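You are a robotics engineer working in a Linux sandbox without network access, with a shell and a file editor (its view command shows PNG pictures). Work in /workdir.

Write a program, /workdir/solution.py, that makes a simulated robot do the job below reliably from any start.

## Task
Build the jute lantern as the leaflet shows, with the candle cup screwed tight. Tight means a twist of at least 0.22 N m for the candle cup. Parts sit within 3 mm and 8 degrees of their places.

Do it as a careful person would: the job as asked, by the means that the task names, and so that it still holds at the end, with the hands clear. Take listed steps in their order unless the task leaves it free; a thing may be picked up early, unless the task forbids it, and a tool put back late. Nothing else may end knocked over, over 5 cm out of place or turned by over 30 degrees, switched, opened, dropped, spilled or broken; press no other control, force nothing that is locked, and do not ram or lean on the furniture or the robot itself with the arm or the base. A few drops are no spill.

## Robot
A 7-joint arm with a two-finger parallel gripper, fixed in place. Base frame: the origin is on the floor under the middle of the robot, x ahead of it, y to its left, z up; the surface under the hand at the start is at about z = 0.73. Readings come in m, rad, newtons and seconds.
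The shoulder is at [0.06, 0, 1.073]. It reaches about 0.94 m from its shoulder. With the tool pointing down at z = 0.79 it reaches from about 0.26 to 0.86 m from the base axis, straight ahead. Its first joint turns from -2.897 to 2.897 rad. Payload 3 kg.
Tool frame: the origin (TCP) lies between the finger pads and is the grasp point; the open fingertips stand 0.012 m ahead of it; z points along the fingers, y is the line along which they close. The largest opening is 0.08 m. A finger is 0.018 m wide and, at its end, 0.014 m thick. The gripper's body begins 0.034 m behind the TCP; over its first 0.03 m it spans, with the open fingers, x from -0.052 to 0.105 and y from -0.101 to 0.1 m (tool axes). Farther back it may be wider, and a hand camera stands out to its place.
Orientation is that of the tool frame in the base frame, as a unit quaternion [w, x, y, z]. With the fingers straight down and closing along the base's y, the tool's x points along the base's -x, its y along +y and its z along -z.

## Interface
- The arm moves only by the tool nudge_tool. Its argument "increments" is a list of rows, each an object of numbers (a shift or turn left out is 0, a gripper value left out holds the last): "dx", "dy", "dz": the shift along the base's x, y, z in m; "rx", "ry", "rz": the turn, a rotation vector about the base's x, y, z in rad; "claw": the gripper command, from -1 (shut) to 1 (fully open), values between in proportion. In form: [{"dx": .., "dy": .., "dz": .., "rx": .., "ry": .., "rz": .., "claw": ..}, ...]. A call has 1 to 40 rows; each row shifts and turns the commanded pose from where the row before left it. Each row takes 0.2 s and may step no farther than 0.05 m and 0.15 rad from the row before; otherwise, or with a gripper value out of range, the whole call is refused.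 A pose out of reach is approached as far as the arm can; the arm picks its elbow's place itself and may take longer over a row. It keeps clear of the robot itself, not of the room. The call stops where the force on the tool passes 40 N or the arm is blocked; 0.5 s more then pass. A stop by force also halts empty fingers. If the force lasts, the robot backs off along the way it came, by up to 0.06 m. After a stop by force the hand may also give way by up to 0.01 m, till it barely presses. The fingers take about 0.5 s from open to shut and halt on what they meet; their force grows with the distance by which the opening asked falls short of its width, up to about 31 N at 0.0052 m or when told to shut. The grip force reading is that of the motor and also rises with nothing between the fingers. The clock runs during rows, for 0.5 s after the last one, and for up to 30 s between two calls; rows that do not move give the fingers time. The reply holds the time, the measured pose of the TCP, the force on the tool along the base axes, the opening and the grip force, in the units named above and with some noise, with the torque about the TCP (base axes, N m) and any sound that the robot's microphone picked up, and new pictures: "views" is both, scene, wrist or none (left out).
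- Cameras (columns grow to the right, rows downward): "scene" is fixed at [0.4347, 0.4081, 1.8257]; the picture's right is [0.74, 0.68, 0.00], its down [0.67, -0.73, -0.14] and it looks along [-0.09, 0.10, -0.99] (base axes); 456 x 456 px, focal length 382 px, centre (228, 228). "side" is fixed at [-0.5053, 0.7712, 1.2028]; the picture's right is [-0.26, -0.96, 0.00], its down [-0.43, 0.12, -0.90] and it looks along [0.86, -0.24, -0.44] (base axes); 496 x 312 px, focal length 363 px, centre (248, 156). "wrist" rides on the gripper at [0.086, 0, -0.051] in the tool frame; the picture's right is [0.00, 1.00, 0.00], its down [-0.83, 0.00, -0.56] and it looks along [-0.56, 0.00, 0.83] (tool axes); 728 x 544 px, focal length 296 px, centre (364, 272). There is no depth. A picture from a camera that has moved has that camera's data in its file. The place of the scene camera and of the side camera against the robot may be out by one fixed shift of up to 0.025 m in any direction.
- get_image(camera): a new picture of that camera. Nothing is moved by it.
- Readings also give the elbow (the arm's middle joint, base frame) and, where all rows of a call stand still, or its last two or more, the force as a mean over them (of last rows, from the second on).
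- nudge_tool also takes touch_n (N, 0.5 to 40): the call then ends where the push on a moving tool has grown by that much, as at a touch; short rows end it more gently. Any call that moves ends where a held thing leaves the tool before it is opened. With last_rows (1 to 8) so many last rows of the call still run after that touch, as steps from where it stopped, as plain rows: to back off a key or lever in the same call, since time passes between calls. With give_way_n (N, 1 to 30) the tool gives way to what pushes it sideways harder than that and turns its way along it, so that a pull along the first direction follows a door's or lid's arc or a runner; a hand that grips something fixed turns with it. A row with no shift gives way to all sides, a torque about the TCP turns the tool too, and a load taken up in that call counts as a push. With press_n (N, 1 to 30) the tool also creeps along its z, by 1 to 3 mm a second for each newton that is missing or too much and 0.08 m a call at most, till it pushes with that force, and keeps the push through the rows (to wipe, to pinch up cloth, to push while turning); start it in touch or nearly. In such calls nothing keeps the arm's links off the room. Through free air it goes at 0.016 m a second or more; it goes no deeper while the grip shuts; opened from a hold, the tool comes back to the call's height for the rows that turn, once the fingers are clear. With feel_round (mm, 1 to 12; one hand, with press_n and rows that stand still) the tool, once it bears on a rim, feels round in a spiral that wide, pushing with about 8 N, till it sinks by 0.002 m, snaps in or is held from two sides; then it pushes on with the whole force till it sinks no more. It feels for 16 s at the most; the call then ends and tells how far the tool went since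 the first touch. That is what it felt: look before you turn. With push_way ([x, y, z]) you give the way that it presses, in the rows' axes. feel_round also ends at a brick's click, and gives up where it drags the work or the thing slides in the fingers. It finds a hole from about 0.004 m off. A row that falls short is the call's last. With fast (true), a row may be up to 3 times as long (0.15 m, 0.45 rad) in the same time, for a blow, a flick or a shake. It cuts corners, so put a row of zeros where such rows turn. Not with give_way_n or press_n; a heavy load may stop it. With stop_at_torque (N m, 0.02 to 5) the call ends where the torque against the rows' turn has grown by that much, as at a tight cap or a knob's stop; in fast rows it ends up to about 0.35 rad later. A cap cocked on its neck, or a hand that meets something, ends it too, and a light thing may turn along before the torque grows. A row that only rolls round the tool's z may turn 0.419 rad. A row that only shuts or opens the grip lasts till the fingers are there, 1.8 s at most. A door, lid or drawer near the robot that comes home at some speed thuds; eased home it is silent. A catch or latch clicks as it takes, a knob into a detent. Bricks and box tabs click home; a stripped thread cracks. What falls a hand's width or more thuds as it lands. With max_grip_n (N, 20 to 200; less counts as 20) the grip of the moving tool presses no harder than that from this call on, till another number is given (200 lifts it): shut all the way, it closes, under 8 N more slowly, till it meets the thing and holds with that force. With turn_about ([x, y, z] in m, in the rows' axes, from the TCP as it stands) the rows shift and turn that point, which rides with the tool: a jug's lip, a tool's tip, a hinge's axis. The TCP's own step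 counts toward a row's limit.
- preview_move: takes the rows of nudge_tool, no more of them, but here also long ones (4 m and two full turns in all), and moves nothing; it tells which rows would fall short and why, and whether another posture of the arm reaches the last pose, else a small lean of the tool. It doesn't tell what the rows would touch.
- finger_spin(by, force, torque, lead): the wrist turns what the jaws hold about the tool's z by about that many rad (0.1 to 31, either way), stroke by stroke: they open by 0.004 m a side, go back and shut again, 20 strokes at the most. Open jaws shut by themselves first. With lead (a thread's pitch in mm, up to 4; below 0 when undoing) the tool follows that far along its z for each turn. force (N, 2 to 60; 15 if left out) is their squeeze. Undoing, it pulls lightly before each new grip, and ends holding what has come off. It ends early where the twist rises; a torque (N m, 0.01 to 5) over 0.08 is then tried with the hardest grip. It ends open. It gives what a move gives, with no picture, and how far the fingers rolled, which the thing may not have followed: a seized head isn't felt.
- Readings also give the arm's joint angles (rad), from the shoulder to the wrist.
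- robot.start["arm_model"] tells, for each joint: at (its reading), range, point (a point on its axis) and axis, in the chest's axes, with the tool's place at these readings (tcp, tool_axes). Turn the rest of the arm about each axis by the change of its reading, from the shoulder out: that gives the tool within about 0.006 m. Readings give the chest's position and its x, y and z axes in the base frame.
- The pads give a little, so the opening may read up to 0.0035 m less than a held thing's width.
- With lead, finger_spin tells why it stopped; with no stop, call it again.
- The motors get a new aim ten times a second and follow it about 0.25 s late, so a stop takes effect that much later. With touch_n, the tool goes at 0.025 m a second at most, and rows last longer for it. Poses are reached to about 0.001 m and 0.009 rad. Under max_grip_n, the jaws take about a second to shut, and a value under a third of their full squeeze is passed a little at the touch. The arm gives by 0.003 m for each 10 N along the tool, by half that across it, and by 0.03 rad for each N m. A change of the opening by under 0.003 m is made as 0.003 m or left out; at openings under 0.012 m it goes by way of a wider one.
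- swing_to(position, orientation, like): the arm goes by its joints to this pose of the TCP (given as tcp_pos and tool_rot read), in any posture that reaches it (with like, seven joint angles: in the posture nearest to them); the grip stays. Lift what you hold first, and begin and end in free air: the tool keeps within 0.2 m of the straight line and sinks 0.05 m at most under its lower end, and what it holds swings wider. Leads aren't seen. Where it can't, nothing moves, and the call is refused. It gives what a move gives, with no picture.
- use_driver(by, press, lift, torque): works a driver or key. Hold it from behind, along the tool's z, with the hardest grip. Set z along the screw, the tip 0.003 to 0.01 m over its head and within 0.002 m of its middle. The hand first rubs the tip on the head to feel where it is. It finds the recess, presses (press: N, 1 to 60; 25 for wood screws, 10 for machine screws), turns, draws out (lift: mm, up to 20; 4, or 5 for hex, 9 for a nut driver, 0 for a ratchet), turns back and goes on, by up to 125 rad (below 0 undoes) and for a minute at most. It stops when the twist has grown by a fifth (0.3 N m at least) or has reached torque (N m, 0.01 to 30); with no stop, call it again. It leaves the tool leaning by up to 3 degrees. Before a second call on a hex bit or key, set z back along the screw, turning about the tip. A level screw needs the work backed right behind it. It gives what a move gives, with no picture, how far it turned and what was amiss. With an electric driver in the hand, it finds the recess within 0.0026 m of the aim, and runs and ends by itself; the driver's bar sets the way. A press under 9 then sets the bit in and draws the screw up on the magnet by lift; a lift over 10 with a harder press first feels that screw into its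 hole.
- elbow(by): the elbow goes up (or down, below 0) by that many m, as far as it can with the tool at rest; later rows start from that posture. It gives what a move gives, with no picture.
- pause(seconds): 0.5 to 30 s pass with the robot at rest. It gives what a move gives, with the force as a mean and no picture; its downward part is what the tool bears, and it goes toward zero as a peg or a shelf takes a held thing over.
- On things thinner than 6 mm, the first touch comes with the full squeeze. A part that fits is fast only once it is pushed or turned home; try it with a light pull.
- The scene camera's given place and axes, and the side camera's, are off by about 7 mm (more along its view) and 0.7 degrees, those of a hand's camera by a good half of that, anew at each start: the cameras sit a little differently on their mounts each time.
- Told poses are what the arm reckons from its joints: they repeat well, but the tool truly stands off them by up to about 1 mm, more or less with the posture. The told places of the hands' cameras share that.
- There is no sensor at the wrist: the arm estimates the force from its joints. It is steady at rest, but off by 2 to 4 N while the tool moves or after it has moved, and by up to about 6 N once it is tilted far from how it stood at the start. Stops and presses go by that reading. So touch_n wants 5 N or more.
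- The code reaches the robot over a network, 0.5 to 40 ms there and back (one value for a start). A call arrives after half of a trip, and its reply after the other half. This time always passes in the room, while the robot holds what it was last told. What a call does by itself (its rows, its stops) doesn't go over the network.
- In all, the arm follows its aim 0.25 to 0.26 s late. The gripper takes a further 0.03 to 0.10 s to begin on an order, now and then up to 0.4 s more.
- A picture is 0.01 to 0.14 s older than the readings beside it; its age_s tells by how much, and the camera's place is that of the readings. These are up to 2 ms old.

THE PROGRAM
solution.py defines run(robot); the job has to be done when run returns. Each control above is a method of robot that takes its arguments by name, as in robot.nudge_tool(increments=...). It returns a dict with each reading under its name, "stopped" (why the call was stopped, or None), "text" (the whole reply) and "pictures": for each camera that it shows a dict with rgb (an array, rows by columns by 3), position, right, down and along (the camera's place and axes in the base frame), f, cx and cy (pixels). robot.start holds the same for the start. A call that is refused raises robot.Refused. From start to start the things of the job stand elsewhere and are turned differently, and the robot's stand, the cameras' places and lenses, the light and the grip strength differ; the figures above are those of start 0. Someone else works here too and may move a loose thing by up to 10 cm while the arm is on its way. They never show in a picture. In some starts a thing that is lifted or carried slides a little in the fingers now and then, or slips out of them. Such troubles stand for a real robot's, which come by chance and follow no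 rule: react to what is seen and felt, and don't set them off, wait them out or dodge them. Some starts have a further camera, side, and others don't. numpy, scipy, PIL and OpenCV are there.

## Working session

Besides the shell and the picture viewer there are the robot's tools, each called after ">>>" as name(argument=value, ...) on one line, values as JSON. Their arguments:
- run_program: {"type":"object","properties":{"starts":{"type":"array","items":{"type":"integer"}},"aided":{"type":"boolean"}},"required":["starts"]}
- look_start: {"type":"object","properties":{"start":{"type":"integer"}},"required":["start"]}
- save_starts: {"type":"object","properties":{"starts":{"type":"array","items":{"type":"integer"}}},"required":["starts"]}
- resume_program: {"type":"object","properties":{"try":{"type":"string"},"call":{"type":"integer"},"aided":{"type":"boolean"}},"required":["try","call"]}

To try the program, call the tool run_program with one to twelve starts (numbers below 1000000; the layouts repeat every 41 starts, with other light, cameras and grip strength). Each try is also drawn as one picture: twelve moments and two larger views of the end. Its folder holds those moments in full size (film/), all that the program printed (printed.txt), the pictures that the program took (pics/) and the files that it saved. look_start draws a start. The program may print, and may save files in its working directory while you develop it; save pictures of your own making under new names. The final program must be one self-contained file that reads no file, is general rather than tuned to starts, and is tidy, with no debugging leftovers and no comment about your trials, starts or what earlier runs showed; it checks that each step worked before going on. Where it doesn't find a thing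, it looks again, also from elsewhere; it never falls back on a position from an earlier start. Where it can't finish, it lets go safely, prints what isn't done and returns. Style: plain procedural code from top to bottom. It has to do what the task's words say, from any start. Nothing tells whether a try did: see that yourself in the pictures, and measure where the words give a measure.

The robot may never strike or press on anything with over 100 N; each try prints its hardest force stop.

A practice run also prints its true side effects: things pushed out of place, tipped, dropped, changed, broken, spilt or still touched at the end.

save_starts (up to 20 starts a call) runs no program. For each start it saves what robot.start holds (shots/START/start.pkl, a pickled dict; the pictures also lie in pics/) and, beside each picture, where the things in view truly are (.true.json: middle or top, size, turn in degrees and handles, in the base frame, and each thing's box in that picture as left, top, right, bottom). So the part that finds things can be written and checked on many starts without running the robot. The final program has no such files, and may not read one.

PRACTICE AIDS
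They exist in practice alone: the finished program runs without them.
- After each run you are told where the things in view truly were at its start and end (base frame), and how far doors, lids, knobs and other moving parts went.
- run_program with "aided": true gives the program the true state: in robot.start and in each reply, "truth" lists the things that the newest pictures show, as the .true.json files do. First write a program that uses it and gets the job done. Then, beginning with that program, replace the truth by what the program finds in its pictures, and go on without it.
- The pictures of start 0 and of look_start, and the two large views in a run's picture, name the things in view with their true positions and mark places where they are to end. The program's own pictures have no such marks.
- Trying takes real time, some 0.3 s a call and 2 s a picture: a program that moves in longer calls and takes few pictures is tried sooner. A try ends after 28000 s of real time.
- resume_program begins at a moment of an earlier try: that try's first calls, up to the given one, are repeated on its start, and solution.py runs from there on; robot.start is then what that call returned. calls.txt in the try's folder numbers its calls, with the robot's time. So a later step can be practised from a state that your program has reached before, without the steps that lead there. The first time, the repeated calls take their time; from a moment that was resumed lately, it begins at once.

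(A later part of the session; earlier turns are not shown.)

>>> run_program(starts=[341,348,351,354,357])

```text
start 341: the program ran to its end; ended at 1480 s after 764 calls; force stops 0; side effects: none; picture: runs/089_start341/film.png
truly, at the start (base frame, m): wound drum middle [0.356, 0.609, 0.749], turned 96.0 degrees; walnut disc middle [0.047, 0.63, 0.743], turned -45.0 degrees; wound drum middle [0.104, 0.733, 0.749], turned -105.0 degrees; walnut disc middle [0.097, 0.616, 0.743], turned -48.0 degrees; wound drum middle [0.204, 0.836, 0.748], turned -81.0 degrees; walnut disc middle [0.172, 0.664, 0.743], turned -49.0 degrees; wound drum middle [0.172, 0.548, 0.747], turned 102.0 degrees; slotted lantern floor middle [0.457, 0.207, 0.748], turned -42.0 degrees; battery candle middle [0.74, 0.177, 0.764], turned -152.0 degrees; wound shade panel middle [0.588, 0.338, 0.783], turned -42.0 degrees; wound shade panel middle [0.621, 0.376, 0.783], turned -42.0 degrees; wound shade panel middle [0.692, 0.245, 0.783], turned -42.0 degrees; wound shade panel middle [0.726, 0.282, 0.783], turned -42.0 degrees; lantern roof middle [0.567, 0.103, 0.756], turned -88.0 degrees; candle cup middle [0.531, 0.262, 0.75], turned 56.0 degrees; drum board middle [0.188, 0.645, 0.737], turned -45.0 degrees
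truly, at the end (base frame, m): wound drum middle [0.42, 0.448, 0.765], turned 79.0 degrees; walnut disc middle [0.42, 0.448, 0.843], turned -107.0 degrees; wound drum middle [0.42, 0.448, 0.797], turned -165.0 degrees; walnut disc middle [0.421, 0.448, 0.813], turned -109.0 degrees; wound drum middle [0.421, 0.448, 0.828], turned 125.0 degrees; walnut disc middle [0.421, 0.448, 0.781], turned -84.0 degrees; wound drum middle [0.42, 0.448, 0.857], turned 61.0 degrees; slotted lantern floor middle [0.421, 0.448, 0.876], turned -65.0 degrees; battery candle middle [0.42, 0.448, 0.924], turned -126.0 degrees; wound shade panel middle [0.402, 0.487, 0.916], turned -155.0 degrees; wound shade panel middle [0.439, 0.409, 0.916], turned -155.0 degrees; wound shade panel middle [0.459, 0.467, 0.916], turned -65.0 degrees; wound shade panel middle [0.382, 0.429, 0.916], turned -65.0 degrees; lantern roof middle [0.42, 0.447, 0.97], turned -65.0 degrees; candle cup middle [0.421, 0.448, 0.898], turned 78.0 degrees; lantern foot middle [0.421, 0.448, 0.813], turned -59.0 degrees
Setback: the yellow drum slipped out of the fingers.
Setback: the floor slipped out of the fingers.
Setback: the panel slipped out of the fingers.
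The lantern is built.

start 348: the program ran to its end; ended at 1223 s after 632 calls; force stops 0; side effects: none; picture: runs/089_start348/film.png
truly, at the start (base frame, m): wound drum middle [0.577, 0.347, 0.749], turned 70.0 degrees; walnut disc middle [0.419, 0.589, 0.743], turned 172.0 degrees; wound drum middle [0.39, 0.51, 0.749], turned -92.0 degrees; walnut disc middle [0.454, 0.524, 0.743], turned 62.0 degrees; wound drum middle [0.263, 0.521, 0.746], turned 145.0 degrees; walnut disc middle [0.338, 0.347, 0.743], turned 127.0 degrees; wound drum middle [0.369, 0.414, 0.747], turned -21.0 degrees; slotted lantern floor middle [0.311, -0.039, 0.748], turned -68.0 degrees; battery candle middle [0.43, -0.262, 0.764], turned 176.0 degrees; wound shade panel middle [0.52, -0.055, 0.783], turned -90.0 degrees; wound shade panel middle [0.57, -0.055, 0.783], turned -90.0 degrees; wound shade panel middle [0.52, -0.195, 0.783], turned -90.0 degrees; wound shade panel middle [0.57, -0.195, 0.783], turned -90.0 degrees; lantern roof middle [0.335, -0.205, 0.756], turned -90.0 degrees; candle cup middle [0.442, -0.158, 0.75], turned -140.0 degrees; shade board middle [0.435, -0.125, 0.739], turned -90.0 degrees
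truly, at the end (base frame, m): wound drum middle [0.465, 0.171, 0.765], turned 117.0 degrees; walnut disc middle [0.465, 0.171, 0.813], turned 114.0 degrees; wound drum middle [0.466, 0.171, 0.797], turned -114.0 degrees; walnut disc middle [0.465, 0.171, 0.843], turned -5.0 degrees; wound drum middle [0.464, 0.17, 0.828], turned 73.0 degrees; walnut disc middle [0.465, 0.171, 0.781], turned 83.0 degrees; wound drum middle [0.465, 0.171, 0.857], turned -88.0 degrees; slotted lantern floor middle [0.465, 0.17, 0.876], turned -21.0 degrees; battery candle middle [0.465, 0.171, 0.924], turned -135.0 degrees; wound shade panel middle [0.425, 0.186, 0.917], turned -111.0 degrees; wound shade panel middle [0.45, 0.13, 0.917], turned 159.0 degrees; wound shade panel middle [0.48, 0.211, 0.917], turned -21.0 degrees; wound shade panel middle [0.505, 0.155, 0.917], turned -111.0 degrees; lantern roof middle [0.465, 0.17, 0.97], turned -22.0 degrees; candle cup middle [0.465, 0.17, 0.898], turned 40.0 degrees; lantern foot middle [0.465, 0.17, 0.813], turned -111.0 degrees
Setback: the walnut disc has been moved.
Setback: the panel slipped out of the fingers.
The lantern is built.

start 351: the program ran to its end; ended at 1245 s after 672 calls; force stops 0; side effects: none; picture: runs/089_start351/film.png
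truly, at the start (base frame, m): wound drum middle [0.547, 0.318, 0.749], turned -172.0 degrees; walnut disc middle [0.377, 0.465, 0.743], turned -95.0 degrees; wound drum middle [0.463, 0.396, 0.749], turned -92.0 degrees; walnut disc middle [0.431, 0.519, 0.743], turned -14.0 degrees; wound drum middle [0.346, 0.243, 0.748], turned 139.0 degrees; walnut disc middle [0.393, 0.372, 0.743], turned -31.0 degrees; wound drum middle [0.495, 0.24, 0.747], turned 11.0 degrees; slotted lantern floor middle [0.439, -0.127, 0.748], turned -150.0 degrees; battery candle middle [0.515, -0.352, 0.764], turned 74.0 degrees; wound shade panel middle [0.571, -0.174, 0.783], turned -89.0 degrees; wound shade panel middle [0.621, -0.173, 0.783], turned -89.0 degrees; wound shade panel middle [0.573, -0.314, 0.783], turned -89.0 degrees; wound shade panel middle [0.623, -0.313, 0.783], turned -89.0 degrees; lantern roof middle [0.388, -0.326, 0.756], turned -89.0 degrees; candle cup middle [0.492, -0.243, 0.75], turned -142.0 degrees; shade board middle [0.487, -0.245, 0.739], turned -89.0 degrees
truly, at the end (base frame, m): wound drum middle [0.515, 0.071, 0.765], turned 139.0 degrees; walnut disc middle [0.515, 0.071, 0.843], turned -157.0 degrees; wound drum middle [0.514, 0.071, 0.797], turned -134.0 degrees; walnut disc middle [0.514, 0.07, 0.781], turned -77.0 degrees; wound drum middle [0.515, 0.071, 0.828], turned 76.0 degrees; walnut disc middle [0.515, 0.071, 0.813], turned -117.0 degrees; wound drum middle [0.516, 0.071, 0.857], turned -28.0 degrees; slotted lantern floor middle [0.515, 0.071, 0.876], turned -105.0 degrees; battery candle middle [0.516, 0.071, 0.924], turned 59.0 degrees; wound shade panel middle [0.473, 0.082, 0.917], turned -105.0 degrees; wound shade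 panel middle [0.557, 0.06, 0.917], turned -105.0 degrees; wound shade panel middle [0.526, 0.112, 0.917], turned 165.0 degrees; wound shade panel middle [0.504, 0.029, 0.917], turned 165.0 degrees; lantern roof middle [0.516, 0.07, 0.97], turned -15.0 degrees; candle cup middle [0.515, 0.071, 0.898], turned 61.0 degrees; lantern foot middle [0.515, 0.071, 0.813], turned -107.0 degrees
Setback: the brown drum slipped out of the fingers.
Setback: the floor slipped out of the fingers.
The lantern is built.

start 354: the program ran to its end; ended at 2649 s after 1003 calls; force stops 0; side effects: none; picture: runs/089_start354/film.png
truly, at the start (base frame, m): wound drum middle [0.348, 0.661, 0.749], turned -12.0 degrees; walnut disc middle [0.114, 0.666, 0.743], turned 91.0 degrees; wound drum middle [0.067, 0.745, 0.749], turned 159.0 degrees; walnut disc middle [0.118, 0.574, 0.743], turned 68.0 degrees; wound drum middle [0.237, 0.747, 0.748], turned -6.0 degrees; walnut disc middle [0.18, 0.54, 0.743], turned 81.0 degrees; wound drum middle [0.202, 0.629, 0.747], turned -47.0 degrees; slotted lantern floor middle [0.409, 0.243, 0.748], turned 73.0 degrees; battery candle middle [0.673, 0.145, 0.764], turned -48.0 degrees; wound shade panel middle [0.583, 0.36, 0.783], turned -45.0 degrees; wound shade panel middle [0.618, 0.395, 0.783], turned -45.0 degrees; wound shade panel middle [0.683, 0.261, 0.783], turned -45.0 degrees; wound shade panel middle [0.718, 0.297, 0.783], turned -45.0 degrees; lantern roof middle [0.541, 0.136, 0.756], turned -46.0 degrees; candle cup middle [0.617, 0.209, 0.75], turned -150.0 degrees; lantern foot middle [0.385, 0.484, 0.813], turned -45.0 degrees
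truly, at the end (base frame, m): wound drum middle [0.384, 0.484, 0.765], turned -28.0 degrees; walnut disc middle [0.384, 0.485, 0.813], turned 52.0 degrees; wound drum middle [0.385, 0.484, 0.797], turned 120.0 degrees; walnut disc middle [0.384, 0.484, 0.843], turned 19.0 degrees; wound drum middle [0.384, 0.484, 0.828], turned -45.0 degrees; walnut disc middle [0.384, 0.484, 0.781], turned 20.0 degrees; wound drum middle [0.384, 0.483, 0.857], turned -85.0 degrees; slotted lantern floor middle [0.384, 0.484, 0.876], turned 118.0 degrees; battery candle middle [0.384, 0.485, 0.924], turned 3.0 degrees; wound shade panel middle [0.451, 0.501, 0.756], turned -154.0 degrees; wound shade panel middle [0.348, 0.465, 0.917], turned -62.0 degrees; wound shade panel middle [0.422, 0.504, 0.917], turned -62.0 degrees; wound shade panel middle [0.364, 0.523, 0.917], turned -152.0 degrees; lantern roof middle [0.541, 0.136, 0.756], turned -46.0 degrees; candle cup middle [0.384, 0.484, 0.898], turned 11.0 degrees; shade board middle [0.573, 0.25, 0.739], turned -45.0 degrees
Setback: the walnut disc slipped out of the fingers.
Setback: the candle cup slipped out of the fingers.
Setback: the panel slipped out of the fingers.
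Setback: the panel slipped out of the fingers.
Setback: the hand has no room to take the fallen panel.
Setback: the hand has no room to take the fallen panel.
Setback: the panel does not look right from close by.
Setback: the panel does not look right from close by.
Setback: the panel is not where it was seen.
Setback: the hand has no room to take the panel.
Setback: the fingers did not close on the panel.
Setback: the panel is not where it was seen.
Not done: slot in the panel, put on the roof.

start 357: the program ran to its end; ended at 1045 s after 593 calls; force stops 0; side effects: none; picture: runs/089_start357/film.png
truly, at the start (base frame, m): wound drum middle [0.486, 0.643, 0.749], turned -102.0 degrees; walnut disc middle [0.339, 0.581, 0.743], turned -155.0 degrees; wound drum middle [0.386, 0.653, 0.749], turned 74.0 degrees; walnut disc middle [0.388, 0.45, 0.743], turned -8.0 degrees; wound drum middle [0.58, 0.651, 0.748], turned 31.0 degrees; walnut disc middle [0.452, 0.445, 0.743], turned 46.0 degrees; wound drum middle [0.401, 0.543, 0.747], turned -151.0 degrees; slotted lantern floor middle [0.33, 0.042, 0.748], turned -88.0 degrees; battery candle middle [0.577, -0.03, 0.764], turned 5.0 degrees; wound shade panel middle [0.515, 0.039, 0.783], turned -88.0 degrees; wound shade panel middle [0.565, 0.041, 0.783], turned -88.0 degrees; wound shade panel middle [0.52, -0.101, 0.783], turned -88.0 degrees; wound shade panel middle [0.57, -0.099, 0.783], turned -88.0 degrees; lantern roof middle [0.323, -0.136, 0.756], turned -117.0 degrees; candle cup middle [0.446, -0.054, 0.75], turned 44.0 degrees; lantern foot middle [0.465, 0.22, 0.813], turned -90.0 degrees
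truly, at the end (base frame, m): wound drum middle [0.464, 0.221, 0.765], turned -119.0 degrees; walnut disc middle [0.464, 0.22, 0.843], turned 163.0 degrees; wound drum middle [0.464, 0.221, 0.797], turned 35.0 degrees; walnut disc middle [0.464, 0.221, 0.813], turned -25.0 degrees; wound drum middle [0.464, 0.221, 0.828], turned -101.0 degrees; walnut disc middle [0.464, 0.221, 0.781], turned -15.0 degrees; wound drum middle [0.463, 0.221, 0.857], turned 166.0 degrees; slotted lantern floor middle [0.464, 0.22, 0.876], turned -112.0 degrees; battery candle middle [0.465, 0.22, 0.924], turned 163.0 degrees; wound shade panel middle [0.504, 0.204, 0.916], turned -112.0 degrees; wound shade panel middle [0.448, 0.18, 0.916], turned -22.0 degrees; wound shade panel middle [0.48, 0.26, 0.916], turned -22.0 degrees; wound shade panel middle [0.424, 0.236, 0.916], turned -112.0 degrees; lantern roof middle [0.464, 0.22, 0.97], turned -22.0 degrees; candle cup middle [0.464, 0.22, 0.898], turned 101.0 degrees; lantern foot middle [0.464, 0.22, 0.813], turned -106.0 degrees
The lantern is built.
```

```bash
cd /workdir; md5sum solution.py; for d in runs/08[89]_*; do echo $d $(stat -c %y $d/solution.py | cut -c12-19) $(stat -c %y $d/pics/000_wrist.png | cut -c12-19) $(stat -c %y $d/film.png | cut -c12-19); done; uptime; ps aux --sort=-%cpu | head -3 | cut -c1-150
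```

```text
d7dd6aefa799e9c73d890c09f22d251e  solution.py
runs/088_start328 08:49:42 00:00:00 00:00:00
runs/088_start331 08:49:54 00:00:00 00:00:00
runs/088_start333 08:49:40 00:00:00 00:00:00
runs/088_start336 08:49:42 00:00:00 00:00:00
runs/088_start339 08:49:42 00:00:00 00:00:00
runs/089_start341 09:37:54 00:00:00 00:00:00
runs/089_start348 09:37:54 00:00:00 00:00:00
runs/089_start351 09:37:54 00:00:00 00:00:00
runs/089_start354 09:37:54 00:00:00 00:00:00
runs/089_start357 09:38:02 00:00:00 00:00:00
 10:59:07 up 13:50,  0 users,  load average: 0.19, 0.54, 0.67
USER       PID %CPU %MEM    VSZ   RSS TTY      STAT START   TIME COMMAND
root         1  0.6  0.3  65832 13588 ?        S<Ll Jan02   5:40 /process_api --firecracker-init --addr 0.0.0.0:2024 --max-ws-buffer-size 32768 --bloc
```

View /workdir/runs/089_start354/film.png

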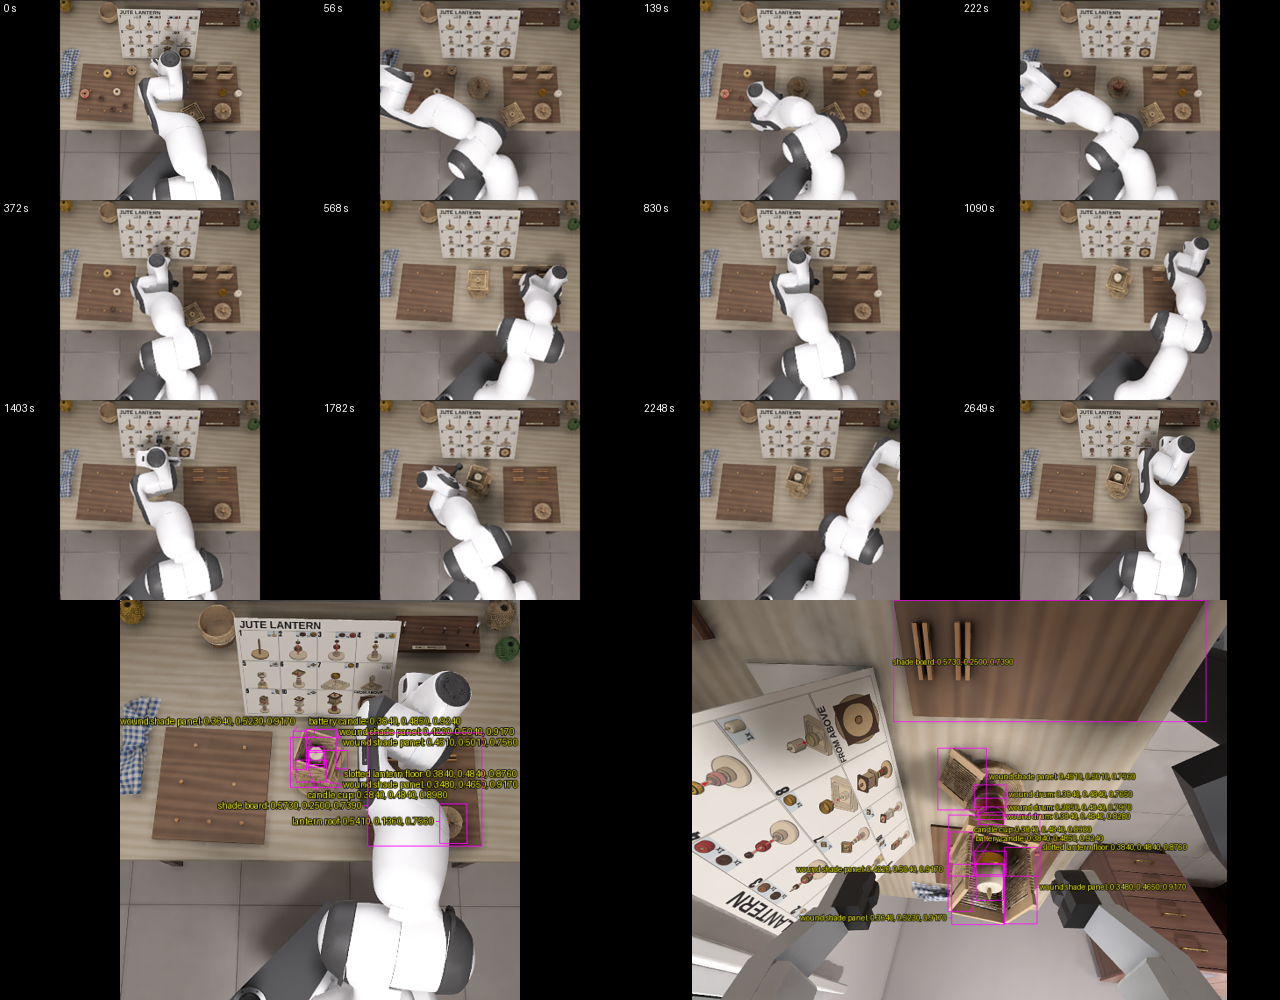

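```bash
cd /workdir && cmp solution.py runs/089_start357/solution.py && echo identical; python3 -m py_compile solution.py && echo compiles; grep -nE "open\(|pickle|truth|imwrite|imread" solution.py; grep -nE "print\(|^import|^from" solution.py
```

```text
identical
compiles
2:import itertools
3:from types import SimpleNamespace
5:import cv2
6:import numpy as np
7:from scipy.ndimage import gaussian_filter1d
8:from scipy.optimize import least_squares
9:from scipy.spatial.transform import Rotation
1589:            print(f"Setback: {trouble}.")
1614:        print(f"The hand is not clear, because {trouble}.")
1616:    print(f"Not done: {', '.join(undone)}." if undone else "The lantern is built.")
```

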